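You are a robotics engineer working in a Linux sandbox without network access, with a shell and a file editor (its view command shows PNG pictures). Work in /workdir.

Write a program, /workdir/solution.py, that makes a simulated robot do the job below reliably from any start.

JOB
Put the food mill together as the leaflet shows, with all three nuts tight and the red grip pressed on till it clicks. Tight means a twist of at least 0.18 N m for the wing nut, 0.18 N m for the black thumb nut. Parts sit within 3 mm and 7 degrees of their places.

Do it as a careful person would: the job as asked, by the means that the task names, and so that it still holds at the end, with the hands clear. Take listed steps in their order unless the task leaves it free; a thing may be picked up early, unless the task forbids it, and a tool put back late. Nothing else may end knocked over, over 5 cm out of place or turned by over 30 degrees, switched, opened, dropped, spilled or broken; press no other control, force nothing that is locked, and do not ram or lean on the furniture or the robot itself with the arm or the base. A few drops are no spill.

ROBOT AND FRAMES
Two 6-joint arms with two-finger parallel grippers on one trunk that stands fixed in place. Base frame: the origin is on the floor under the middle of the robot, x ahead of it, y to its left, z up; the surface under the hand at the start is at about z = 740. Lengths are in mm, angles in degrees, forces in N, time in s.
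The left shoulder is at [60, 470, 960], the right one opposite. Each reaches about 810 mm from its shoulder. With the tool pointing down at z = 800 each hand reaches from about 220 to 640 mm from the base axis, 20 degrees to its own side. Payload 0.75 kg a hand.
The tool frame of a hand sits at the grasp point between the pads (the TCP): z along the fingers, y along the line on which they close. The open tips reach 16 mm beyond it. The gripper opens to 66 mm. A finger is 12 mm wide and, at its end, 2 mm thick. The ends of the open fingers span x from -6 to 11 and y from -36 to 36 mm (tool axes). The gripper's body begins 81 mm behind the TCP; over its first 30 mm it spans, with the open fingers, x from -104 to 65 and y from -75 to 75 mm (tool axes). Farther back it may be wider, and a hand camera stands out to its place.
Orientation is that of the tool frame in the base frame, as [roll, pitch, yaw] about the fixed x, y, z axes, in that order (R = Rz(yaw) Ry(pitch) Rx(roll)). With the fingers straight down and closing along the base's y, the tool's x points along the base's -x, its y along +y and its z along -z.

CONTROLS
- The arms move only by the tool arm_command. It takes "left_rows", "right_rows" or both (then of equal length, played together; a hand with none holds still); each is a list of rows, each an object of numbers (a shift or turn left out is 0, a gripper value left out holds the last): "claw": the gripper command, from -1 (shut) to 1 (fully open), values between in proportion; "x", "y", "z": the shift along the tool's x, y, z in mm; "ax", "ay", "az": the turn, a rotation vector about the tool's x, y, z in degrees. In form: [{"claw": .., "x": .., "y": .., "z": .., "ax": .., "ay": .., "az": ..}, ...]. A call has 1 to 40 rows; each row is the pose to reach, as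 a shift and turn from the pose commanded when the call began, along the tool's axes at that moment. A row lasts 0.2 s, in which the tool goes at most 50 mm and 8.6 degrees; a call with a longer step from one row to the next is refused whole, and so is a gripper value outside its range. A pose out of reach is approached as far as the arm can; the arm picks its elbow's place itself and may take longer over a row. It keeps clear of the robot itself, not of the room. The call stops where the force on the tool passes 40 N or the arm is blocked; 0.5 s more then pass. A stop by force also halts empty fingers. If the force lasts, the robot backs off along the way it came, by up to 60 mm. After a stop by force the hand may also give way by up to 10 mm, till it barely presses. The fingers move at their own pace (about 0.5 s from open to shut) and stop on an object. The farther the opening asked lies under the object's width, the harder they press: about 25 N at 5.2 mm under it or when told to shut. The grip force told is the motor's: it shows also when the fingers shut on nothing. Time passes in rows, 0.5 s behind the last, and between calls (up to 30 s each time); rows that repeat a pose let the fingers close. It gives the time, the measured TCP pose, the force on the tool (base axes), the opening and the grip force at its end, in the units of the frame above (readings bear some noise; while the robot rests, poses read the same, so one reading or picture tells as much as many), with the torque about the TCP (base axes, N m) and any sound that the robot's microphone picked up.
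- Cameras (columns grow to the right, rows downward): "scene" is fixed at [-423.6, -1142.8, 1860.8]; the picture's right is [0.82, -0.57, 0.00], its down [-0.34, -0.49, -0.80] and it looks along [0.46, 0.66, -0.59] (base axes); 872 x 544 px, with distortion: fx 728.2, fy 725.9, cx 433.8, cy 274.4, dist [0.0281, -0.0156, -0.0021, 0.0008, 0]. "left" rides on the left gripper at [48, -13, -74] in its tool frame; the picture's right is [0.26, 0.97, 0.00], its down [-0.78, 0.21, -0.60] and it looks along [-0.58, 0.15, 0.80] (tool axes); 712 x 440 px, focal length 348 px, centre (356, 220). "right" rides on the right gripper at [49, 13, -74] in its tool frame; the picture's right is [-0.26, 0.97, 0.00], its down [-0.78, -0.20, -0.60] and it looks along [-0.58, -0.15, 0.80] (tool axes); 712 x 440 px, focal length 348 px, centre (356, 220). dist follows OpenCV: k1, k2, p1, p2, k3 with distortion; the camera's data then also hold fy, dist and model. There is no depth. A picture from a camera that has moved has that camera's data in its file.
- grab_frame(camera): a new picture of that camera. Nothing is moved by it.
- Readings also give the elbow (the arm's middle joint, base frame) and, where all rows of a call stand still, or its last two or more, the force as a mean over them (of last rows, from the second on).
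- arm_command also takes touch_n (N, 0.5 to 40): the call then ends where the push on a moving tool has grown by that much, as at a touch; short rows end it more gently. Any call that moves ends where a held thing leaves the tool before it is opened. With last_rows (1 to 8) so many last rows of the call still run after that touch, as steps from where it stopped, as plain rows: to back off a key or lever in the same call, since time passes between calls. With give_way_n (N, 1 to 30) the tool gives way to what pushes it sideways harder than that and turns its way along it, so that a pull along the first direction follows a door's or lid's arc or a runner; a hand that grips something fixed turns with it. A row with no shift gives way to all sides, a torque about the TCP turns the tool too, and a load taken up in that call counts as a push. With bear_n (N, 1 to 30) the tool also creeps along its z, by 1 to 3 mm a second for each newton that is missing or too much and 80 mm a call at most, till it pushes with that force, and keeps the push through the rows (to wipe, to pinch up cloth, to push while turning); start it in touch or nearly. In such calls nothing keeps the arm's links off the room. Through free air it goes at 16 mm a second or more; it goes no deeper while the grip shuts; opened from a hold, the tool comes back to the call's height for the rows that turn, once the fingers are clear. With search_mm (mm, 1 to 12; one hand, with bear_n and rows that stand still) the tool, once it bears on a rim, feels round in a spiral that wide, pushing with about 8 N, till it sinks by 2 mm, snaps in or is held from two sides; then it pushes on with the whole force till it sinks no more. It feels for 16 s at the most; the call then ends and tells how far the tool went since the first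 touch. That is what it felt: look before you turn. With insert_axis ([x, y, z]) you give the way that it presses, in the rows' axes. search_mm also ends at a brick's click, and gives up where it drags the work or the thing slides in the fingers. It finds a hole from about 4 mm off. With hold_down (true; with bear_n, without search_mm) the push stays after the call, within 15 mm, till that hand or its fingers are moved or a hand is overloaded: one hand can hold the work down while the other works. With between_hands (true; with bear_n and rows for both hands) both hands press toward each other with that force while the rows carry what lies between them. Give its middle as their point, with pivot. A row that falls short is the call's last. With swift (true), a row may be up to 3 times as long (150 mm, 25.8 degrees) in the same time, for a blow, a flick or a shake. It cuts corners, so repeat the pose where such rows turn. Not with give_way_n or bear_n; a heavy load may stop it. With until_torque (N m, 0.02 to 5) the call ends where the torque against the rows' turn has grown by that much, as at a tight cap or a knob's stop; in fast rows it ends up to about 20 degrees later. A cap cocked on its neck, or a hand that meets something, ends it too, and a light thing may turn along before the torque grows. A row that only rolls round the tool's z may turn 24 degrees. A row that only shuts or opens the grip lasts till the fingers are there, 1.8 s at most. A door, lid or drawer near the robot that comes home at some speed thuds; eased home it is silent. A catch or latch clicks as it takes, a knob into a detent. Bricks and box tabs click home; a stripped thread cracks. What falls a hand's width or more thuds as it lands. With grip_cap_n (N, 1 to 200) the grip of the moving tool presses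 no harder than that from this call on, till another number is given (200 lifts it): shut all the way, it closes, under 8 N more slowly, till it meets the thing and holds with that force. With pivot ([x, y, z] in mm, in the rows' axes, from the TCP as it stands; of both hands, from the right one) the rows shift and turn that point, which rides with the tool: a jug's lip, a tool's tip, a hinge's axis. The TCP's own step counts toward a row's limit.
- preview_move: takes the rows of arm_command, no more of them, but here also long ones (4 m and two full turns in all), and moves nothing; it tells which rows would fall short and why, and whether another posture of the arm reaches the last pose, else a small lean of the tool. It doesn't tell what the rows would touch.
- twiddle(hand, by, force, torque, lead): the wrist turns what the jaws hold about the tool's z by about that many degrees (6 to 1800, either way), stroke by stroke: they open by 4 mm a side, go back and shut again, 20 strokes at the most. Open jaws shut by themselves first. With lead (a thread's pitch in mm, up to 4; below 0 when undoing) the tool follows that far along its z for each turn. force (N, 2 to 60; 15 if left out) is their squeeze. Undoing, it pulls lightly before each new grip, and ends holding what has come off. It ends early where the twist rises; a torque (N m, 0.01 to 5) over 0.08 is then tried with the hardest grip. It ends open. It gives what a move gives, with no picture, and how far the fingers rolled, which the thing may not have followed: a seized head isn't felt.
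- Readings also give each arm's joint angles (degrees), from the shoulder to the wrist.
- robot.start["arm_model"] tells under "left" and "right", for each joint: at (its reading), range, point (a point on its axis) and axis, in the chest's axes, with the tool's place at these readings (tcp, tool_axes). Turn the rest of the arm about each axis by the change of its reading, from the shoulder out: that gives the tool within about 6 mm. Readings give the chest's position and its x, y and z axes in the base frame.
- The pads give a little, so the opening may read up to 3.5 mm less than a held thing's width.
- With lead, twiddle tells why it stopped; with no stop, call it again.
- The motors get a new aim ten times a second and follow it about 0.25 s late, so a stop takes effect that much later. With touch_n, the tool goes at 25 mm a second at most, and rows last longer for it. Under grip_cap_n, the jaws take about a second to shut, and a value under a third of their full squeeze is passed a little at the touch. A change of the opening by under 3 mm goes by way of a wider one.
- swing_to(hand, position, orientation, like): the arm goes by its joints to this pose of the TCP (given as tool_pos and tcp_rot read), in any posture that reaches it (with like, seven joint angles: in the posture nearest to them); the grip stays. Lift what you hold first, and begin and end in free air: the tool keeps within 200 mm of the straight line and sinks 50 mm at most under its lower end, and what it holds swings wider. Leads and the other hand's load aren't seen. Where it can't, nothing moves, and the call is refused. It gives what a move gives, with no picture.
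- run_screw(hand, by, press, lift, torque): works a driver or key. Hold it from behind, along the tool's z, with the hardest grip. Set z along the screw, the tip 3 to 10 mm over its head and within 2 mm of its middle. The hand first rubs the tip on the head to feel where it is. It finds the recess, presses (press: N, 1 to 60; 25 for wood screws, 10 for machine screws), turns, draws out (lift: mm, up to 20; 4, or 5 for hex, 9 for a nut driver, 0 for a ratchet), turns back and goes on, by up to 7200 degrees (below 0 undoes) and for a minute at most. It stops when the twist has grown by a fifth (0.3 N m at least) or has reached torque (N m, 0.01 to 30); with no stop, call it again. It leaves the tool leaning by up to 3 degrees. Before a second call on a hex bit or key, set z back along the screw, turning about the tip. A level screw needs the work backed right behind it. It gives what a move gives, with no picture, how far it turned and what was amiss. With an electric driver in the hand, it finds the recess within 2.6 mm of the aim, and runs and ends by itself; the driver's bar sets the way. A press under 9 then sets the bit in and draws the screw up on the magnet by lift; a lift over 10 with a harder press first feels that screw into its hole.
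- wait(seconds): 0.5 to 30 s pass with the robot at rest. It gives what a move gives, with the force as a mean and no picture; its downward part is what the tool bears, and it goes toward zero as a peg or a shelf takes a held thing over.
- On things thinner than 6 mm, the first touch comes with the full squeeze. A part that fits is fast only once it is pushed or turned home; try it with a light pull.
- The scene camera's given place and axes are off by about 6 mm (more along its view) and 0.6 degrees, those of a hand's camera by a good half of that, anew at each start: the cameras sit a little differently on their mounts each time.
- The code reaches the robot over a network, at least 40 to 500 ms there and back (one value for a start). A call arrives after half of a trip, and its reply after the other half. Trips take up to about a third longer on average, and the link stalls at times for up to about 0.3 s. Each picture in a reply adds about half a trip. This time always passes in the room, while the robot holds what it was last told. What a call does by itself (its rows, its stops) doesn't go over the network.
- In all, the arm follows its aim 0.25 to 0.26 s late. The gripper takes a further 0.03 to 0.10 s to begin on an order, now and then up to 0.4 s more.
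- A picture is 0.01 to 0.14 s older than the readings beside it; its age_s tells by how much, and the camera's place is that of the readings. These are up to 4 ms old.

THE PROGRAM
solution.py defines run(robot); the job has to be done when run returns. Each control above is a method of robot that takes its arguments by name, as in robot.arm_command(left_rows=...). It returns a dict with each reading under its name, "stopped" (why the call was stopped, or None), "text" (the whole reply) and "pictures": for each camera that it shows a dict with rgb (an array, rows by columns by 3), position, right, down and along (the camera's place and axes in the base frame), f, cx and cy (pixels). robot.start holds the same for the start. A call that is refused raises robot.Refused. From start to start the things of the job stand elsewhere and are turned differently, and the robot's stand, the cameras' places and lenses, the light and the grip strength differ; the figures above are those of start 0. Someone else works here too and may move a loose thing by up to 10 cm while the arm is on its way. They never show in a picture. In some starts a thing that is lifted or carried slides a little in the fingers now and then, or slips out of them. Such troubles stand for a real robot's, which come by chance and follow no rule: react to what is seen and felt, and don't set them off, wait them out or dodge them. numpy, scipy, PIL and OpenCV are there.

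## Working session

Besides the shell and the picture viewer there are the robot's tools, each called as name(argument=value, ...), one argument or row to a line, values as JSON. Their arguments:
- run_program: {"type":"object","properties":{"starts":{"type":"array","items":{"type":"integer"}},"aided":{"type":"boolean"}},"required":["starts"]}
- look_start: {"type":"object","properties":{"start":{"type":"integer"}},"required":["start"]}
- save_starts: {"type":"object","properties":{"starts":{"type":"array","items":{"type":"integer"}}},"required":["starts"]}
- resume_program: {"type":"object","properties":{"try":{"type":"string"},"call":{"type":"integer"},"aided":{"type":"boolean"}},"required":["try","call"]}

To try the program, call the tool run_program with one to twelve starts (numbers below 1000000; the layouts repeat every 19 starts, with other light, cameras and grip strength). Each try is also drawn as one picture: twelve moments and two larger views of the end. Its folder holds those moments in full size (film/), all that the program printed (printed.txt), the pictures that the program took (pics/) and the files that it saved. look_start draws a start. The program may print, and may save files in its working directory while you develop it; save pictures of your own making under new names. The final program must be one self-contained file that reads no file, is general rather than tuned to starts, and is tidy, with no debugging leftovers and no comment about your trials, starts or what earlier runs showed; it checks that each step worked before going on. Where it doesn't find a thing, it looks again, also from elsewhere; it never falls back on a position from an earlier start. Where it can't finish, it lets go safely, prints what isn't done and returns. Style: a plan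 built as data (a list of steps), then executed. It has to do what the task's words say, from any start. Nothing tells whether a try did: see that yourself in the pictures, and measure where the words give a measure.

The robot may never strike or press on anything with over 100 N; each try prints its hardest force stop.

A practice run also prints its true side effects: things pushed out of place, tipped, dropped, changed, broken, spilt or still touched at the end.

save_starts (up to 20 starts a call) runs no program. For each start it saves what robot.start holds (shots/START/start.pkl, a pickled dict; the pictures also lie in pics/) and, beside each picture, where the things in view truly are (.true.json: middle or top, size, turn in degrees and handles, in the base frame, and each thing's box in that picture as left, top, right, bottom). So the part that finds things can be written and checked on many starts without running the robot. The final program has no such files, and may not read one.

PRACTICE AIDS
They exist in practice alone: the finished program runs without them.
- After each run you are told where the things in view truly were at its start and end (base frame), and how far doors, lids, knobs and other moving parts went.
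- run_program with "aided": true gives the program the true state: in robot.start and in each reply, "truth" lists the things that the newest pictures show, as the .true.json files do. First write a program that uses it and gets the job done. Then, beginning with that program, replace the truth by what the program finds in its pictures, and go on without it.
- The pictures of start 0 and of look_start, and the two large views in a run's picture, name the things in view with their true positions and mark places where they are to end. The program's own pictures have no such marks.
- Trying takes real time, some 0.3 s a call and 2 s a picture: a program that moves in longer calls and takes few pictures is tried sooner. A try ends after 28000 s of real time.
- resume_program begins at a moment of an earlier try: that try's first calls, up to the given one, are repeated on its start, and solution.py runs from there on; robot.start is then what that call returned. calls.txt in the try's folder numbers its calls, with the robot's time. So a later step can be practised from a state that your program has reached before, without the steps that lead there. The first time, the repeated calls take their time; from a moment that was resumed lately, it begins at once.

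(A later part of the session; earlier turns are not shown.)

View /tmp/a.png

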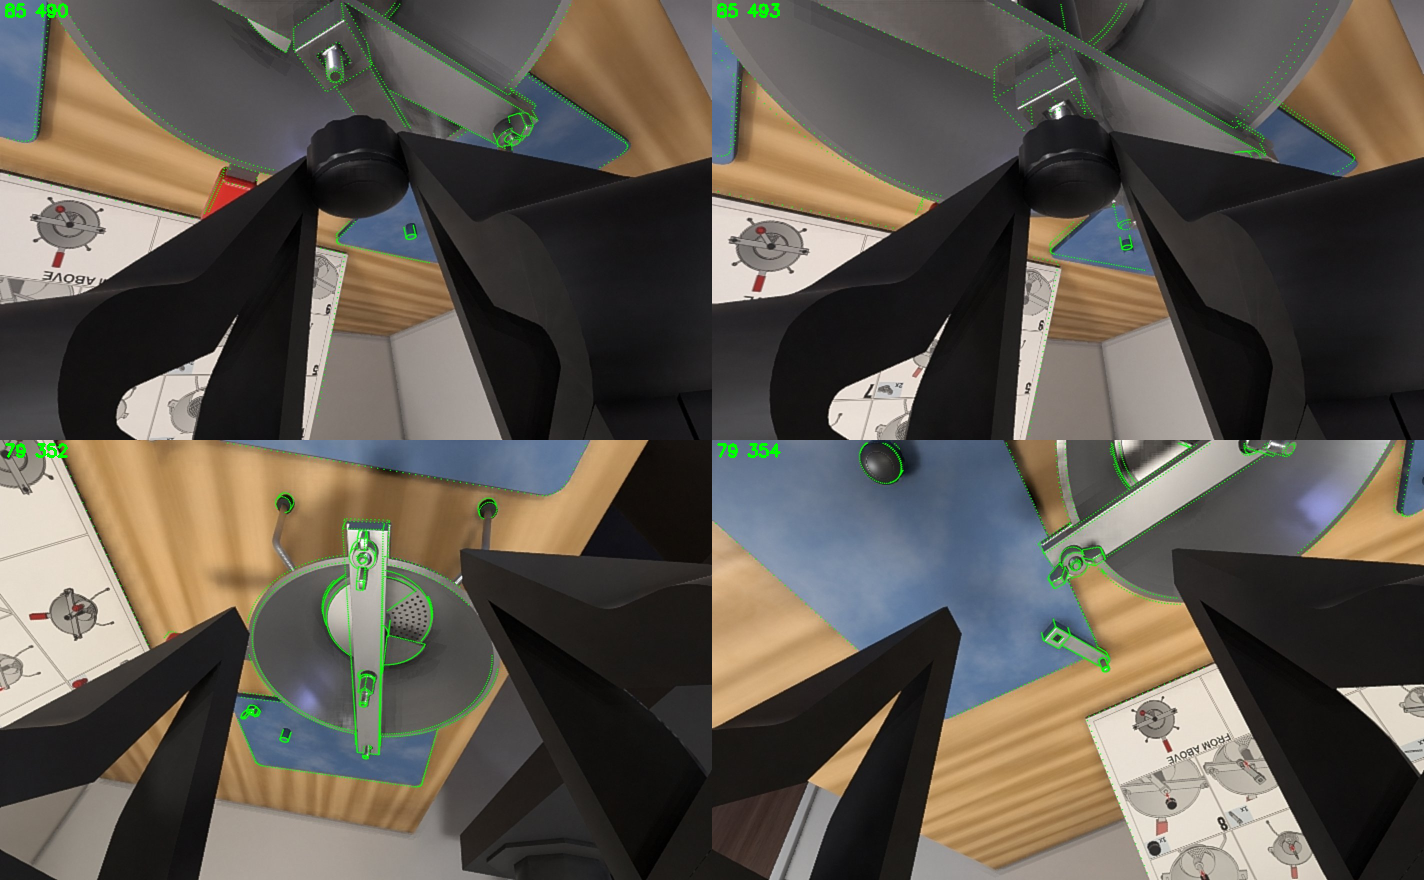

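```bash
cd /workdir; wc -l src/*.py; cat src/i_job.py
```

```text
   178 src/a_geometry.py
   218 src/b_shapes.py
   242 src/c_vision.py
   230 src/d_arm.py
   213 src/e_survey.py
   112 src/f_parts.py
   302 src/g_bench.py
   278 src/h_plan.py
   470 src/i_job.py
  2243 total
# ---------------------------------------------------------------- handling a part

# How a part goes on the mill. seat: its pose in the frame of base, or any that is turned by a multiple of `step`.
# depth: how far it slides on. home: how near to the seat it slides freely; the hand may misjudge that by SLACK.
# thread, torque: how far a nut is screwed on from that seat, and how tightly.
Fitting = namedtuple("Fitting", "part base seat depth step home thread torque clicks", defaults=(15, 1.0, 0.0, 0.0, False))
SLACK, NUT_OPENING = 2.5, 44.0


def seat_of(bench, fitting):
    return bench.things[fitting.base].pose @ fitting.seat


def back_off(arm, mm=APPROACH):
    arm.glide(arm.drawn_in(arm.tool() @ shift(z=-mm)))


def take(bench, part, way):
    """Grips a part and lifts it clear."""
    arm, part.pose = way.arm, way.start
    bench.go(arm, part.pose @ way.grasp @ shift(z=-APPROACH), way.opening)
    views, others, doubt = [arm.look()], bench.scenery(part), spread((1, 1, 0.3), (0.5, 0.5, 1.5))
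    starts = [part.pose] + scan(views, part.shape, [part.pose], grid(6, 1, (-1.5, 0, 1.5)), 1, 1, others)
    fit = best_fit([align(views, part.shape, start, doubt, 1.5, others) for start in starts])
    if fit.share > 0.3:
        part.pose = fit.pose
    elif fit.length > 150:
        raise Trouble(f"the {part.name} has moved")
    tool = part.pose @ way.grasp
    arm.glide(tool, 6)
    arm.settle(16 * Z, apply(tool, 16 * Z), 1.2, 1.2)
    arm.set_fingers(0)
    if not -4.5 < arm.opening - way.hold.width < 2:
        arm.set_fingers(way.opening)
        raise Trouble(f"the fingers did not shut on the {part.name} as they should")
    held = shift(z=way.hold.height)
    planned = inverse(way.grasp) @ held
    off = difference(inverse(arm.tool()) @ part.pose @ held, planned)
    arm.grip = arm.taken = nudged(planned, off * (1, 0, 1, 0, 1, 0)) @ inverse(held)
    arm.load, arm.hold, arm.origin, part.pose = part, way.hold, part.pose, None
    arm.glide(arm.drawn_in(shift(z=15) @ arm.tool()), 6)
    bench.check_grip(arm)


def let_go(arm, opening):
    arm.relax()
    arm.load.pose, arm.load = arm.tool() @ arm.grip, None
    arm.set_fingers(opening)
    back_off(arm)


def set_down(bench, arm, target, opening):
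    bench.go(arm, shift(z=20) @ target @ inverse(arm.grip))
    bench.check_grip(arm)
    tool = target @ inverse(arm.grip)
    if clearance(hand(tool, opening), bench.obstacles(), 0) < -3:
        tool = target @ inverse(arm.taken)
    arm.glide(shift(z=-1) @ tool, 5)
    let_go(arm, opening)


def relay(bench, part, way):
    if way is None:
        raise Trouble(f"no hand can take the {part.name} as it lies")
    take(bench, part, way)
    set_down(bench, way.arm, way.target, way.release)


def lay_aside(bench, arm):
    """Sets the load down on a free spot, in the best way that the grip allows, or else where it came from."""
    planner = Planner(bench, arm.load)
    for drop, (_, rest) in product((0, 5), ways_to_rest(arm.load)):
        poses, costs = planner.resting_places(rest)
        tools = shift(z=drop + 3) @ poses @ inverse(arm.grip)
        costs = costs + planner.costs(arm, tools) + np.linalg.norm(tools[:, :3, 3] - arm.tool()[:3, 3], axis=1) / 200
        choice = planner.roomiest(tools, costs + bench.whim(len(costs)), arm.hold.width)
        if choice:
            return set_down(bench, arm, shift(z=drop) @ poses[choice.index], choice.opening)
    set_down(bench, arm, arm.origin, arm.hold.width + 8)


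def recover(bench, trouble):
    """Brings both hands clear and empty after something has gone wrong."""
    for arm in bench.arms:
        if arm.load and (isinstance(trouble, Slipped) or arm.opening < arm.hold.width - 5):
            arm.load.last_seen, arm.load = arm.tool()[:3, 3], None
        if arm.load:
            arm.glide(arm.drawn_in(shift(z=20) @ arm.tool()), 6)
            lay_aside(bench, arm)
        elif clearance(arm.bulk(arm.tool()), bench.obstacles(), 12) < 12:
            arm.set_fingers(min(arm.opening + 16, FULL_OPENING) if arm.read("grip_force") > 5 and arm.opening > 1.5 else None)
            back_off(arm)


def lower(arm, seat, fitting):
    """Lowers the load on to its seat. Where it catches it is slid round in a spiral, then dabbed down along that."""
    def move(offset, *heights):
        for z in heights:
            tool = seat @ offset @ shift(z=z) @ inverse(arm.grip)
            if allowed(arm.joints_for(tool)):
                arm.glide(tool, 4)
        return (inverse(seat) @ arm.tool() @ arm.grip)[2, 3]

    twist = 30 / arm.load.shape.radius if fitting.step > 15 else 0
    spiral = [turn(Z, 137 * k) @ shift(x=0.85 * k ** 0.5) @ turn(Z, twist * k * np.sin(1.3 * k) - 137 * k) for k in range(1, 13)]
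    offset, aim = np.eye(4), fitting.depth + 4
    while aim > -2:
        aim = max(aim - 9, -2.5)
        height = caught = move(offset, aim)
        if caught > max(aim + 3, fitting.home):
            for lifts, offset in product(([], [caught + 1.5])[:1 if caught < fitting.home + SLACK else 2], spiral):
                aim = height = move(offset, *lifts, caught - 4)
                if height < max(caught - 2, fitting.home):
                    break
            else:
                break
    if height > fitting.home + SLACK:
        move(offset, fitting.depth + HOVER)
        raise Trouble(f"the {arm.load.name} caught {height:.0f} mm short of its seat")


def press(bench, arm, opening):
    """Presses the load on, a little harder each time, till it clicks. In between it is let go, to settle on its pin."""
    for steps in (6, 9, 12):
        for _ in range(steps):
            if bench.link.clicked:
                return
            arm.play([backward(arm.side, shift(z=-1.3) @ forward(arm.side, arm.aim)[0])])
        if not bench.link.clicked:
            arm.relax()
            arm.set_fingers(opening)
            arm.set_fingers(0)
    if not bench.link.clicked:
        raise Trouble(f"the {arm.load.name} did not click")


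def insert(bench, way, fitting):
    """Carries the load over its seat and lowers it home."""
    arm, base, depth = way.arm, bench.things[fitting.base], fitting.depth
    seat, bench.link.clicked = inverse(base.pose) @ way.target, False

    def tool(height):
        return base.pose @ seat @ shift(z=height) @ inverse(arm.grip)

    for height in (max(depth + 35, TABLE_Z + RIM_Z + 25 - way.target[2, 3]), depth + HOVER):
        bench.go(arm, arm.drawn_in(tool(height)) if height > depth + HOVER else tool(height))
        view = bench.check_grip(arm)
        bench.follow_mill(view)
        if base is not bench.hopper:
            bench.refit_on_mill([view], base, turns=12 * (base.kind == "crank"))
    if not allowed(arm.joints_for(tool(0))) or clearance(hand(tool(0), arm.opening), bench.obstacles(), 0) < -1.5:
        raise Trouble(f"the {arm.load.name} has slid too far in the fingers")
    arm.glide(tool(depth + 4), 4)
    arm.settle(arm.grip[:3, 3], apply(base.pose @ seat, (depth + 4) * Z))
    lower(arm, base.pose @ seat, fitting)
    if fitting.clicks:
        press(bench, arm, way.release)
    let_go(arm, way.release)


def look_at_seat(bench, part, fitting):
    """Views of the part's seat, in which the mill and what may have turned on it are found anew."""
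    views = bench.look_at_mill(apply(seat_of(bench, fitting), part.shape.middle[2] * Z), max(part.shape.radius, 70))
    for turning in [thing for thing in bench.mill() if thing.kind in ("paddle", "crank")][-1:]:
        bench.refit_on_mill(views, turning, turns=180 if turning.kind == "crank" or bench.failures > 1 else 20)
    return views


def inspect(bench, part, fitting):
    """Looks how the part sits, in the frame of its seat; None if it is not there."""
    views = look_at_seat(bench, part, fitting)
    seat, others, doubt = seat_of(bench, fitting), bench.scenery(part), spread((1.5, 1.5, 3), (3, 3, 5))
    start = seat if part.pose is None else seat @ turn(Z, heading((inverse(seat) @ part.pose)[:3, 0]))
    poses = [start @ turn(Z, yaw) for yaw in range(0, max(KINDS[part.kind].period, 1), 3)]
    found = scan(views, part.shape, poses, grid(3, 1.5, np.arange(-7.5, 15, 1.5)), 1.5, 3, others)
    fit = best_fit([align(views, part.shape, pose, doubt, 1.5, others) for pose in [start] + found], lead=0.03)
    if fit.share < 0.3:
        part.pose, part.last_seen, part.fitted = None, seat[:3, 3], False
        return None
    part.pose = fit.pose
    return inverse(seat) @ fit.pose


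# ---------------------------------------------------------------- the steps

def look_round(bench):
    """Calibrates the arms on the boards and the hopper, and finds everything."""
    boards, high = [bench.things[f"{arm.name} board"] for arm in bench.arms], []
    for thing in bench.things.values():
        thing.pose = None
    for arm, board in zip(bench.arms, boards):
        arm.errors[:] = 0
        views = bench.survey(arm, HIGH_VIEWS)
        fit_mount(arm, views)
        high += views
    for arm, board in zip(bench.arms, boards):
        board.pose = guess_board([view for view in high if view.arm is arm][:4], arm.side)
    calibrate(bench.arms, high, boards, (50, 50, 40, 30, 20, 14, 10, 6), by_colour=True)
    if min(calibrate(bench.arms, high, boards, (5, 4, 3, 2, 1.5))) < FOUND:
        raise Trouble("the boards were not made out")
    bench.hopper.pose = find_hopper(showing(high, np.array([480, 50, TABLE_Z + RIM_Z]), 8), (480, 50), 240).pose
    bench.things["leaflet"].pose = find_leaflet(high, scenery([bench.hopper])).pose
    views = high + [view for arm in bench.arms[::-1] for view in bench.survey(arm, LOW_VIEWS)]
    calibrate(bench.arms, views, boards + [bench.hopper], (5, 3, 2))
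    bench.refit_mill(showing(views, bench.hopper.pose[:3, 3] + RIM_Z * Z, 6))
    if min(calibrate(bench.arms, views, boards + [bench.hopper], (3, 2, 1.5, 1.2, 1.2))) < FOUND:
        raise Trouble("the hopper was not made out")
    bench.find_loose(views)
    pegs = [board.pose @ turn(Z, yaw) @ PEG_PLACE for board in boards for yaw in (0, 180)]
    peg = best_fit([align(showing(views, pose[:3, 3], 5), SHAPES["peg"], pose, spread(0.3, 0.1), 0.5, scenery(bench.loose())) for pose in pegs])
    bench.things["peg"].pose = peg.pose if peg.share > 0.3 else None


def slide_hopper(bench, path):
    """Takes the hopper by its rim and slides it along the path."""
    arm, grasp = plan_drag(bench, path)
    bench.go(arm, path[0] @ grasp @ shift(z=-50), 40)
    bench.follow_mill(arm.look())
    arm.glide(bench.hopper.pose @ grasp, 8)
    arm.set_fingers(0)
    if not 0.8 < arm.opening < 8:
        raise Trouble("the fingers missed the hopper's rim")
    goal = path[-1]
    for _ in range(3):
        try:
            arm.follow([arm.joints_for(pose @ grasp) for pose in path], 6)
        finally:
            bench.move_mill(stood(arm.tool() @ inverse(grasp)))
        bench.track_swing(arm.look(), apply(arm.tool(), 8 * Z))
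        path = between(path[-1], stood(goal @ inverse(bench.hopper.pose) @ path[-1]), 5, 2)
        if (np.linalg.norm(difference(goal, bench.hopper.pose) / spread(5, 4)) < 1
                or not allowed(arm.joints_for(path[-1] @ grasp))):
            break
    arm.relax()
    arm.set_fingers(40)
    back_off(arm, 50)
    bench.look_at_mill(bench.hopper.pose[:3, 3] + RIM_Z * Z, 160)


def stand_hopper(bench, elsewhere=False):
    """Slides the hopper to where the hands can turn its nuts. Parts in its way, or too close to it, are laid elsewhere."""
    arrivals, shunned = 0, [bench.hopper.pose] * elsewhere
    for _ in range(12):
        path, goal, in_the_way = plan_hopper(bench, 1.5 * arrivals, shunned)
        in_the_way += [part for part in bench.loose() if part.pose is not None and np.linalg.norm(part.middle - goal[:3, 3]) < 260
                       and not Planner(bench, part, goal).can_take()]
        if in_the_way:
            part = in_the_way[0]
            bench.locate(part)
            swept = grown(footprint([(bench.hopper.shape, pose) for pose in [*path, goal]]), 12)
            way = Planner(bench, part).relay(keep_off=swept)
            if way is None:
                slide_hopper(bench, plan_parking(bench, part))
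                bench.locate(part)
                way = Planner(bench, part).relay(keep_off=swept)
            relay(bench, part, way)
        elif len(path) > 1:
            slide_hopper(bench, path)
            arrivals += np.allclose(path[-1], goal)
        else:
            return
    raise Trouble("the hopper did not come to its place")


def choose_way(bench, part, fitting):
    """The way to bring the part to its seat; it is set down in between, or the mill is moved, as often as that needs."""
    relayed = False
    for _ in range(6):
        bench.locate(part)
        planner, seats = Planner(bench, part), seat_of(bench, fitting) @ spins(fitting.step)
        way = planner.carry(part.pose, seats, lift=fitting.depth + HOVER)
        hopeful = not relayed or tilt(part.pose) > 6
        detour = planner.relay(seats, fitting.depth + HOVER) if hopeful and (way is None or way.cost > 7) else None
        relayed = detour is not None
        if way and not (detour and detour.cost + 2 < way.cost):
            return way
        if detour:
            relay(bench, part, detour)
        else:
            stand_hopper(bench, elsewhere=True)
    raise Trouble(f"the {part.name} could not be brought into a good grip")


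def sits_well(bench, part, fitting):
    """Looks whether the part is in its place."""
    sits = inspect(bench, part, fitting)
    off, high = (4, 7) if fitting.clicks else (2.5, 3.5) if fitting.thread else (2.5, 2.5)
    part.fitted = bool(sits is not None and np.hypot(*sits[:2, 3]) < off and sits[2, 3] < high
                       and (apply(sits, part.shape.corners) - part.shape.corners)[:, 2].max() < high + 2.5
                       and (fitting.step <= 15 or abs(wrapped(heading(sits[:3, 0]), fitting.step)) < 7)
                       and (bench.link.clicked or not fitting.clicks))
    if part.fitted:
        part.pose = flush(part.pose, seat_of(bench, fitting))
    return part.fitted


def put_on(bench, fitting):
    """Fits a part on to the mill. After a mishap there it may be in its place already."""
    part = bench.things[fitting.part]
    place = part.middle if part.pose is not None else part.last_seen
    if bench.failures and place is not None and np.linalg.norm((place - seat_of(bench, fitting)[:3, 3])[:2]) < 45:
        if sits_well(bench, part, fitting):
            return
    elif bench.failures:
        look_at_seat(bench, part, fitting)
    way = choose_way(bench, part, fitting)
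    take(bench, part, way)
    insert(bench, way, fitting)
    if not sits_well(bench, part, fitting):
        raise Trouble(f"the {part.name} does not sit in its place")


def pair_nuts(bench, *fittings):
    """Settles which of two like nuts goes on which stud."""
    def cost(nut, fitting):
        seat = seat_of(bench, fitting)
        way = Planner(bench, nut).carry(nut.pose, seat @ spins(15))
        return way.cost if way else 9 + (1 + tilt(nut.pose) / 30) * reach_cost(bench.nearest(nut.middle), seat[None, :3, 3])[0]

    first, second = (bench.things[fitting.part] for fitting in fittings)
    for nut in (first, second):
        if nut.pose is None:
            bench.search(nut)
    if sum(map(cost, (second, first), fittings)) < sum(map(cost, (first, second), fittings)):
        first.pose, second.pose = second.pose, first.pose


def screw_down(arm, nut, torque, level):
    """Turns a nut stroke by stroke, with the tool at that level, till it resists with more than the torque."""
    period, width = KINDS[nut.kind].period, KINDS[nut.kind].holds[0].width
    stroke = period or 280
    idle, near, best, stalled = [0.04], False, 0.0, 0

    def left_to_turn():
        return stroke / 2 + arm.side * np.degrees(arm.joints()[5])

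    arm.set_fingers(0)
    for _ in range(int(11 * 360 / stroke)):
        if not -4.5 < arm.opening - width < 3:
            raise Trouble(f"the fingers did not shut on the {nut.name} as they should")
        while left_to_turn() > 6:
            if near:
                arm.roll(5, rests=2)
                twist = arm.read("wrist_torque")[2] - np.median(idle)
                best, stalled = (twist, 0) if twist > best + 0.015 else (best, stalled + 1)
                if best > torque + 0.1 or stalled > 8 and best > torque + 0.05:
                    return
                near = stalled < 9 or twist > 0.07
            elif arm.roll(left_to_turn(), 0.8, until_torque=0.08):
                idle.append(arm.read("wrist_torque")[2])
                break
            else:
                near, best, stalled = True, 0.0, 0
        arm.roll(-stroke, np.clip(0.7 * (arm.tool()[2, 3] - level), -1.5, 1.5) - 0.8 * (not near), NUT_OPENING)
    raise Trouble(f"the {nut.name} does not get tight")


def tighten(bench, nut, fitting):
    """Screws down a nut that sits on its thread. The other hand holds back a crank that would turn along."""
    period, on_crank = KINDS[nut.kind].period, fitting.base == "crank"

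    def end_seat():
        return seat_of(bench, fitting) @ shift(z=-fitting.thread)

    def tool():
        tools = frame((*nut.pose[:2, 3], end_seat()[2, 3] + 19.5)) @ turn(Z, heading(nut.pose[:3, 0])) @ spins(period or 10) @ DOWN
        wrists = -arm.side * np.degrees(backward(arm.side, tools)[:, 5] - arm.errors[5])
        return tools[abs(wrapped(wrists + (75 if period else 140))).argmin()]

    for elsewhere in (False, True, True):
        if elsewhere:
            stand_hopper(bench, elsewhere)
        strains = [upright_strain(arm, [nut.pose[:3, 3] + 40 * Z])[0] for arm in bench.arms]
        arm, other = (bench.arms[k] for k in np.argsort(strains))
        post = plan_post(bench, other, tool()) if on_crank else None
        if np.isfinite(min(strains)) and not (on_crank and post is None):
            break
    else:
        raise Trouble(f"the hands can't get at the {nut.name}")
    if on_crank:
        bench.go(other, shift(z=40) @ post, 0)
        other.glide(post, 6)
        other.settle(16 * Z, apply(post, 16 * Z), 1.5)
        other.relax()
    else:
        bench.park(other)
    bench.travel(arm, arm.drawn_in(tool() @ shift(z=-APPROACH)), NUT_OPENING)
    view = arm.look()
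    view.cover(other.bulk(other.tool()))
    bench.follow_mill(view)
    bench.refit_on_mill([view], nut)
    arm.glide(tool(), 6)
    arm.settle(16 * Z, apply(tool(), 16 * Z), 0.7, 1)
    arm.relax()
    screw_down(arm, nut, fitting.torque, tool()[2, 3])
    arm.set_fingers(NUT_OPENING)
    arm.glide(arm.drawn_in(shift(z=APPROACH) @ arm.tool()))
    if on_crank:
        bench.park(arm)
        other.glide(shift(z=40) @ other.tool())
    sits = inspect(bench, nut, fitting)
    if sits is None or sits[2, 3] > 2 - fitting.thread:
        raise Trouble(f"the {nut.name} is not down on its seat")
    nut.pose = flush(nut.pose, end_seat())


def screw_on(bench, fitting):
    nut = bench.things[fitting.part]
    if not nut.fitted or inspect(bench, nut, fitting) is None:
        put_on(bench, fitting)
    tighten(bench, nut, fitting)


def stand_clear(bench):
    for arm in sorted(bench.arms, key=lambda arm: -arm.tool()[2, 3]):
        bench.park(arm)


# ---------------------------------------------------------------- the plan

Step = namedtuple("Step", "title action fittings")
ATTEMPTS = 6
WING_NUTS = [Fitting(f"{which} wing nut", "hopper", shift(y=y, z=126), depth=6, thread=6, torque=0.18)
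             for which, y in (("first", -STUD_Y), ("second", STUD_Y))]

PLAN = [
    Step("find the parts", look_round, []),
    Step("stand the hopper within reach", stand_hopper, []),
    Step("lay the disc in the hopper", put_on, [Fitting("disc", "hopper", shift(z=LEDGE_Z), depth=8)]),
    Step("set the paddle on the disc", put_on, [Fitting("paddle", "disc", shift(z=3.2), depth=16)]),
    Step("slip the sleeve on the shaft", put_on, [Fitting("sleeve", "paddle", shift(z=22.3), depth=80)]),
    Step("lay the bar over shaft and studs", put_on, [Fitting("bar", "hopper", shift(z=RIM_Z) @ turn(Z, 90), depth=37, step=180)]),
    Step("choose a stud for each wing nut", pair_nuts, WING_NUTS),
    Step("screw on the first wing nut", screw_on, WING_NUTS[:1]),
    Step("screw on the second wing nut", screw_on, WING_NUTS[1:]),
    Step("set the crank on the square", put_on, [Fitting("crank", "paddle", shift(z=77), depth=25, step=90)]),
    Step("screw on the thumb nut", screw_on, [Fitting("thumb nut", "crank", shift(z=19.2), depth=6, thread=5, torque=0.18)]),
    Step("press the grip on", put_on, [Fitting("grip", "crank", shift(x=CRANK_ARM, z=8.3), depth=16, home=6, clicks=True)]),
    Step("take the hands away", stand_clear, []),
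]


def carry_out(bench, step):
    """Tries a step till it has worked; whether it has."""
    bench.shunned = []
    for bench.failures in range(ATTEMPTS):
        try:
            step.action(bench, *step.fittings)
            return True
        except Trouble as trouble:
            print(f"{step.title}: {trouble}")
            bench.shunned += [arm.tool() for arm in bench.arms]
            for _ in range(3):
                try:
                    recover(bench, trouble)
                    break
                except Trouble as further:
                    print(f"while getting clear: {further}")
                    trouble = further
    return False


def run(robot):
    bench = Bench(robot)
    for number, step in enumerate(PLAN):
        if not carry_out(bench, step):
            carry_out(bench, PLAN[-1])
            print("Not done: " + "; ".join(step.title for step in PLAN[number:-1]))
            return
    print("The food mill is put together.")
```

```bash
cd /workdir; cat src/g_bench.py
```

```text
# ---------------------------------------------------------------- moving about and looking

# x, y, z, yaw and pitch of the left hand; the right one mirrors them.
HIGH_VIEWS = [(290, 380, 1060, -5, -5), (420, 340, 1050, -20, -5), (520, 420, 1020, -5, 5), (440, 440, 1030, -95, 0),
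              (430, 230, 1030, -85, 0), (430, 130, 1010, -35, 15), (300, 220, 1010, -105, -5), (520, 250, 1000, -175, -8)]
LOW_VIEWS = [(330, 300, 935, 65, 20), (570, 290, 935, -30, 20), (300, 110, 935, -70, 10), (450, 470, 935, -130, 20)]
PARTS = {"disc": "disc", "paddle": "paddle", "bar": "bar", "crank": "crank", "grip": "grip", "sleeve": "sleeve",
         "thumb nut": "thumb nut", "first wing nut": "wing nut", "second wing nut": "wing nut"}
CLEAR = 15.0


def steady(path):
    return allowed(np.array(path[-1])) and abs(np.diff(path, axis=0)).max(initial=0) < 0.4


class Bench:
    """The two arms, and what is known of the things on the table."""

    def __init__(self, robot):
        self.link = Link(robot)
        self.arms = [Arm(self.link, name) for name in SIDES]
        kinds = {"left board": "board", "right board": "board", "peg": "peg", "leaflet": "leaflet", "hopper": "hopper", **PARTS}
        self.things = {name: Thing(name, kind) for name, kind in kinds.items()}
        self.hopper, self.top = self.things["hopper"], None
        self.random, self.failures, self.shunned = np.random.default_rng(0), 0, []

    def other(self, arm):
        return self.arms[arm is self.arms[0]]

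    def nearest(self, point):
        return min(self.arms, key=lambda arm: np.linalg.norm(point - shoulder(arm.side)))

    def scenery(self, *but):
        return scenery(self.things.values(), but)

    def boards(self):
        return scenery(thing for thing in self.things.values() if thing.kind == "board")

    def uprights(self, *but):
        return scenery((thing for thing in self.things.values() if thing.kind != "board"), but)

    def mill(self):
        return [self.hopper] + [thing for thing in self.things.values() if thing.fitted]

    def loose(self):
        return [self.things[name] for name in PARTS if not self.things[name].fitted]

    def obstacles(self, *but):
        return [TABLE, ROOM] + self.scenery(*but)

    def whim(self, count):
        """Small random costs, so that after a failure things are tried another way."""
        return self.random.uniform(0, min(self.failures, 3), count)

    def dislike(self, tools):
        """A cost for those of the tool poses that lie near one at which something went wrong."""
        return sum(2.0 * (np.linalg.norm(tools[:, :3, 3] - pose[:3, 3], axis=1) < 45)
                   * (np.linalg.norm(tools[:, :3, :3] - pose[:3, :3], axis=(1, 2)) < 0.45) for pose in self.shunned)

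    def route(self, arm, goal, opening):
        """Joint paths that lead up, across and down to the goal, no higher than is needed."""
        start, other = arm.tool(), self.other(arm)
        fixed, levels = self.obstacles() + other.bulk(other.tool()), (start[2, 3], goal[2, 3])

        def free(path, width, margin):
            return steady(path) and all(clearance(arm.bulk(arm.tool_at(joints), width), fixed, margin) >= margin
                                        for joints in path[::-1])

        def way_up(pose, width, level, margin):
            if level <= pose[2, 3]:
                return [arm.joints_for(pose)]
            margin = clearance(arm.bulk(pose, width), fixed, margin + 2) - 2
            ways = [Z] + [-pose[:3, 2]] * int(10 < tilt(pose @ DOWN) < 65) + [Z + 0.3 * spin[:3, 0] for spin in spins(60)]
            paths = (arm.line(pose, arm.drawn_in(frame(way * (level - pose[2, 3]) / way[2]) @ pose)) for way in ways)
            return next(([arm.joints_for(pose)] + path for path in paths if free(path, width, margin)), None)

        for margin, level in product((CLEAR, 5), sorted([max(levels), *min(levels) + np.arange(0, 300, 20)])):
            up = way_up(start, arm.opening, level, margin)
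            down = up and way_up(goal, opening, level, margin)
            if down:
                count = int(abs(down[-1] - up[-1]) @ (550, 550, 450, 200, 200, 100) / 20) + 2
                across = list(np.linspace(up[-1], down[-1], count))
                if free(across, opening, margin):
                    return up[1:], across, down[::-1][1:]
        raise Trouble(f"the {arm.name} hand has no free way")

    def travel(self, arm, goal, opening=None):
        if arm.adrift:
            arm.anchor()
        up, across, down = self.route(arm, goal, arm.opening if opening is None else opening)
        if up:
            arm.follow(up, 22)
        arm.follow(across, 25 if arm.load else 36, opening)
        if down:
            arm.follow(down, 18)

    def park(self, arm):
        place = frame((270, 480 * arm.side, 1080)) @ DOWN
        if np.linalg.norm(difference(arm.tool(), place) / spread(40, 15)) > 1:
            self.travel(arm, place)
            arm.anchor()

    def go(self, arm, goal, opening=None):
        """Takes a hand to the goal, once the other one is out of the way."""
        self.park(self.other(arm))
        self.travel(arm, goal, opening)

    def survey(self, arm, stations):
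        views = []
        for x, y, z, yaw, pitch in stations:
            tool = frame(np.r_[x, y * arm.side, z] + 8 * self.whim(3)) @ pointing(yaw * arm.side, pitch)
            if allowed(arm.joints_for(tool)) and clearance(hand(tool, FULL_OPENING), self.obstacles(), 20) >= 20:
                self.go(arm, tool, FULL_OPENING)
                views.append(arm.look())
        return views

    def views_of(self, point, radius, *but):
        """Close views from two sides of what lies within radius of the point."""
        arm = self.nearest(point)
        arm = self.other(arm) if arm.load else arm
        azimuth, fixed, views = heading(point - shoulder(arm.side)), self.obstacles(), []
        cover = self.uprights(*but)
        for side in (-1, 1) if arm.side * arm.joints()[5] > 0 else (1, -1):
            choices = np.array(list(product(range(20, 160, 20), range(0, 60, 12), 55 + 0.7 * radius + np.array([0, 30, 70, 130]))))
            tools = np.array([frame(point) @ pointing(azimuth, pitch) @ turn(Z, side * roll) @ shift(x=0.4 * back - 18, z=-back)
                              for roll, pitch, back in choices])
            costs = arm.strain(tools) + abs(choices - (60, 0, 0)) @ (1 / 40, 1 / 30, 1 / 30) + self.whim(len(tools))
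            around, eyes = point + grid(0.3 * radius, 0.3 * radius), (tools @ arm.mount())[:, :3, 3]
            costs += sum((40 - angle_between(eyes - point, view.eye - point)).clip(0) / 6 for view in views)
            for tool in tools[cheapest(costs, len(costs))]:
                if (clearance(hand(tool, FULL_OPENING), fixed, CLEAR + 3) >= CLEAR + 3
                        and hidden(around, (tool @ arm.mount())[:3, 3], cover).mean() < 0.3):
                    self.go(arm, tool, FULL_OPENING)
                    views.append(arm.look())
                    break
        return views

    def find_loose(self, views):
        """Checks the loose parts that these views show, and finds those that are missing."""
        boards, standing = self.boards(), self.uprights(*self.loose())
        odds, seen = clutter(views, boards, standing)
        if self.top is None:
            self.top = table_top(seen & (odds < 0.3), self.things["leaflet"].pose)
        marked = cv2.morphologyEx(np.uint8((odds > 0.5) & self.top), cv2.MORPH_OPEN, np.ones((2, 2))) > 0
        for part in self.loose():
            near = showing(views, part.middle, 4, standing) if part.pose is not None else []
            if len(near) > 2:
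                fit = align(near, part.shape, part.pose, LYING, 2, self.scenery(part))
                part.pose, part.last_seen = fit.pose if fit.share > 0.3 else None, part.middle
        for part in self.loose():
            if part.pose is None and all(arm.load is not part for arm in self.arms):
                fit = find_part(views, part.kind, marked & ~grown(footprint(scenery(self.loose())), 1), boards, self.uprights())
                part.pose = fit and fit.pose

    def search(self, part):
        """Looks for a part that is not where it was: round its last place first, then all over the table."""
        first, views = self.arms[0], []
        if part.last_seen is not None:
            first = self.nearest(part.last_seen)
            self.find_loose(self.views_of(np.r_[part.last_seen[:2], TABLE_Z], 170, *self.things.values()))
        for arm in (first, self.other(first)):
            if part.pose is None and not arm.load:
                views += self.survey(arm, HIGH_VIEWS + LOW_VIEWS)
                self.refit_mill(showing(views, self.hopper.pose[:3, 3] + RIM_Z * Z, 4))
                self.find_loose(views)
        if part.pose is None:
            raise Trouble(f"the {part.name} is not to be seen")

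    def locate(self, part):
        """Measures from close by how a loose part lies, after searching for it if need be."""
        for _ in range(3):
            if part.pose is None:
                self.search(part)
            views, others = self.views_of(part.middle, part.shape.radius, part), self.scenery(part)
            anew = fit_part(views, part.kind, (part.middle + grid(8, CELL))[:, :2], self.boards(), others)
            fit = likeliest([align(views, part.shape, part.pose, LYING, 2.5, others)] + [anew] * (anew is not None))
            if fit.share > FOUND and has_colour(views, part.kind, fit.pose):
                part.pose = rested(views, part.shape, fit, self.boards(), others)
                return
            part.pose, part.last_seen = None, part.middle
        raise Trouble(f"the {part.name} is not where it seemed to be")

    def move_mill(self, pose):
        change = pose @ inverse(self.hopper.pose)
        for thing in self.mill():
            thing.pose = change @ thing.pose

    def fit_mill(self, views, start):
        """Fits the hopper, together with the bar once that lies on it, from this pose."""
        change, bar = start @ inverse(self.hopper.pose), self.things["bar"]
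        riders = [(bar.shape, change @ bar.pose)] if bar.fitted else []
        others = [(thing.shape, change @ thing.pose) for thing in self.mill()[1:] if thing is not bar] + self.scenery(*self.mill())
        return align(views, self.hopper.shape, start, spread((3, 3, 1.2), (0.2, 0.2, 0.8)), 2, others, riders=riders)

    def track_mill(self, views):
        """Follows the mill by the few millimetres that one posture of an arm errs from the next; whether that worked."""
        pose, others = stood(self.hopper.pose), self.scenery(self.hopper)
        starts = scan(views, self.hopper.shape, [shift(z=z) @ pose for z in (0, -2.5, 2.5)], grid(6, 1.5), 1.5, 3, others)
        starts += [pose @ spin @ shift(x=2.7) @ inverse(spin) for spin in spins(60)]
        fit = best_fit([self.fit_mill(views, start) for start in [pose] + starts], lead=0.02)
        if fit.share > FOUND and fit.length > 200:
            self.move_mill(fit.pose)
        return fit.share > FOUND or fit.length < 400

    def follow_mill(self, view):
        """Makes sure that the mill is where it should be before a hand comes close."""
        if not self.track_mill([view]):
            self.seek_mill()
            raise Trouble("the mill was not where it had been")

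    def track_swing(self, view, pinch):
        """Follows the hopper as it swings about the place where the fingers pinch its rim."""
        poses = [frame(pinch) @ turn(Z, yaw) @ frame(-pinch) @ self.hopper.pose for yaw in np.arange(-12, 12.1, 0.75)]
        starts = scan([view], self.hopper.shape, poses, grid(4.5, 1.5), 1.5, 3, self.scenery(self.hopper))
        fit = best_fit([self.fit_mill([view], start) for start in starts])
        if fit.share > FOUND:
            self.move_mill(fit.pose)

    def refit_mill(self, views):
        """Finds the mill again, which may have been pushed or turned, in views that show much of it."""
        pose, others = stood(self.hopper.pose), self.scenery(self.hopper)
        near, = scan(views, RIM, [pose], grid(24, 3), 3, 1)
        near = stood(align(views, RIM, near, ON_TABLE, 3).pose)
        starts = scan(views, FITTINGS, [near @ turn(Z, yaw) for yaw in np.arange(-20, 20, 0.8)], np.zeros((1, 3)), 1.5, 2, others)
        fits = [self.fit_mill(views, start) for start in [pose, near] + starts]
        fit = max(fits, key=lambda fit: fit.share - abs(difference(fit.pose, pose)[5]) / 20)
        if fit.share > FOUND:
            self.move_mill(fit.pose)
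        return fit.share > FOUND

    def seek_mill(self):
        """Looks from high up for the mill, which is not where it was."""
        centre = self.hopper.pose[:3, 3] + RIM_Z * Z
        views = self.views_of(centre, 260, *self.things.values())
        if views and not self.refit_mill(views):
            fit = find_hopper(views, centre[:2], 130)
            if fit.share < 0.3:
                raise Trouble("the hopper is not to be seen")
            self.move_mill(fit.pose)
            self.refit_mill(views)

    def look_at_mill(self, point, radius):
        """Views of what lies round this point of the mill, which is found anew in them."""
        local = apply(inverse(self.hopper.pose), point)
        views = self.views_of(point, radius, *self.mill()[1:], *self.loose())
        if not self.refit_mill(views):
            self.seek_mill()
            views = self.views_of(apply(self.hopper.pose, local), radius, *self.mill()[1:], *self.loose())
            self.track_mill(views)
        for view in views:
            fit = align([view], self.hopper.shape, self.hopper.pose, spread(0.7, 0.2), 1, self.scenery(self.hopper))
            if fit.share > FOUND:
                view.move(self.hopper.pose @ inverse(fit.pose))
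        return views

    def refit_on_mill(self, views, part, turns=0):
        """Follows a fitted part that has a little play, or may have turned by up to `turns` degrees."""
        others, pose = self.scenery(part), part.pose
        doubt = spread((0.8, 0.8, 0.3), (0.2, 0.2, 3))
        fits = [align(views, part.shape, pose, doubt, 1.2, others)]
        if turns and KINDS[part.kind].period:
            found = scan(views, part.shape, [pose @ turn(Z, yaw) for yaw in range(-turns, turns, 2)], grid(1, 1), 1.5, 3, others)
            fits += [align(views, part.shape, start, doubt, 1.2, others) for start in found]
        fit = best_fit(fits, lead=0.04)
        if fit.share > 0.25:
            part.pose = flush(fit.pose, pose)

    def check_grip(self, arm):
        """Measures how the load sits in the fingers, in which it may have slid. Gives the view past the load."""
        view, part = arm.look(), arm.load
        if arm.opening < arm.hold.width - 5:
            raise Slipped(f"the {part.name} is gone from the fingers")
        tool, axes, others = view.tool, view.tool[:3, :3], self.scenery()
        firm, loose = spread((0.7, 0.3, 0.7), (0.7, 1.5, 0.7)), spread((2, 0.3, 2), (1.5, 4, 1.5))
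        fit = best_fit([align([view], part.shape, tool @ shift(x=x) @ arm.taken, firm, 1.2, others, axes)
                        for x in (0, -2, 2, -4, 4)], lead=0.03)
        slides = [([0], [0], firm), (range(-24, 25, 3), [0], loose), (range(-24, 25, 3), range(-45, 46, 5), loose)]
        for pitches, yaws, doubt in slides:
            if len(yaws) > 1 and (fit.share > 0.5 or not KINDS[part.kind].period):
                break
            poses = [tool @ turn(Y, pitch) @ arm.taken @ turn(Z, yaw) for pitch, yaw in product(pitches, yaws)]
            found = scan([view], part.shape, poses, grid(9, 1.5)[:, [0, 2, 1]] @ axes.T, 1.5, 3, others)
            slid = best_fit([align([view], part.shape, pose, doubt, 1.5, others, axes) for pose in found])
            if slid.share > max(fit.share + 0.08, 0.3):
                fit, arm.taken = slid, inverse(tool) @ slid.pose
        if fit.share > 0.25:
            arm.grip = inverse(tool) @ fit.pose
        view.cover([(part.shape, tool @ arm.grip)])
        return view


def flush(pose, seat):
    """The pose, set square on the plane of the seat."""
    local = inverse(seat) @ pose
    return seat @ shift(*local[:2, 3]) @ turn(Z, heading(local[:3, 0]))


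def cheapest(costs, count):
    order = np.argsort(costs)[:count]
    return order[np.isfinite(costs[order])]
```

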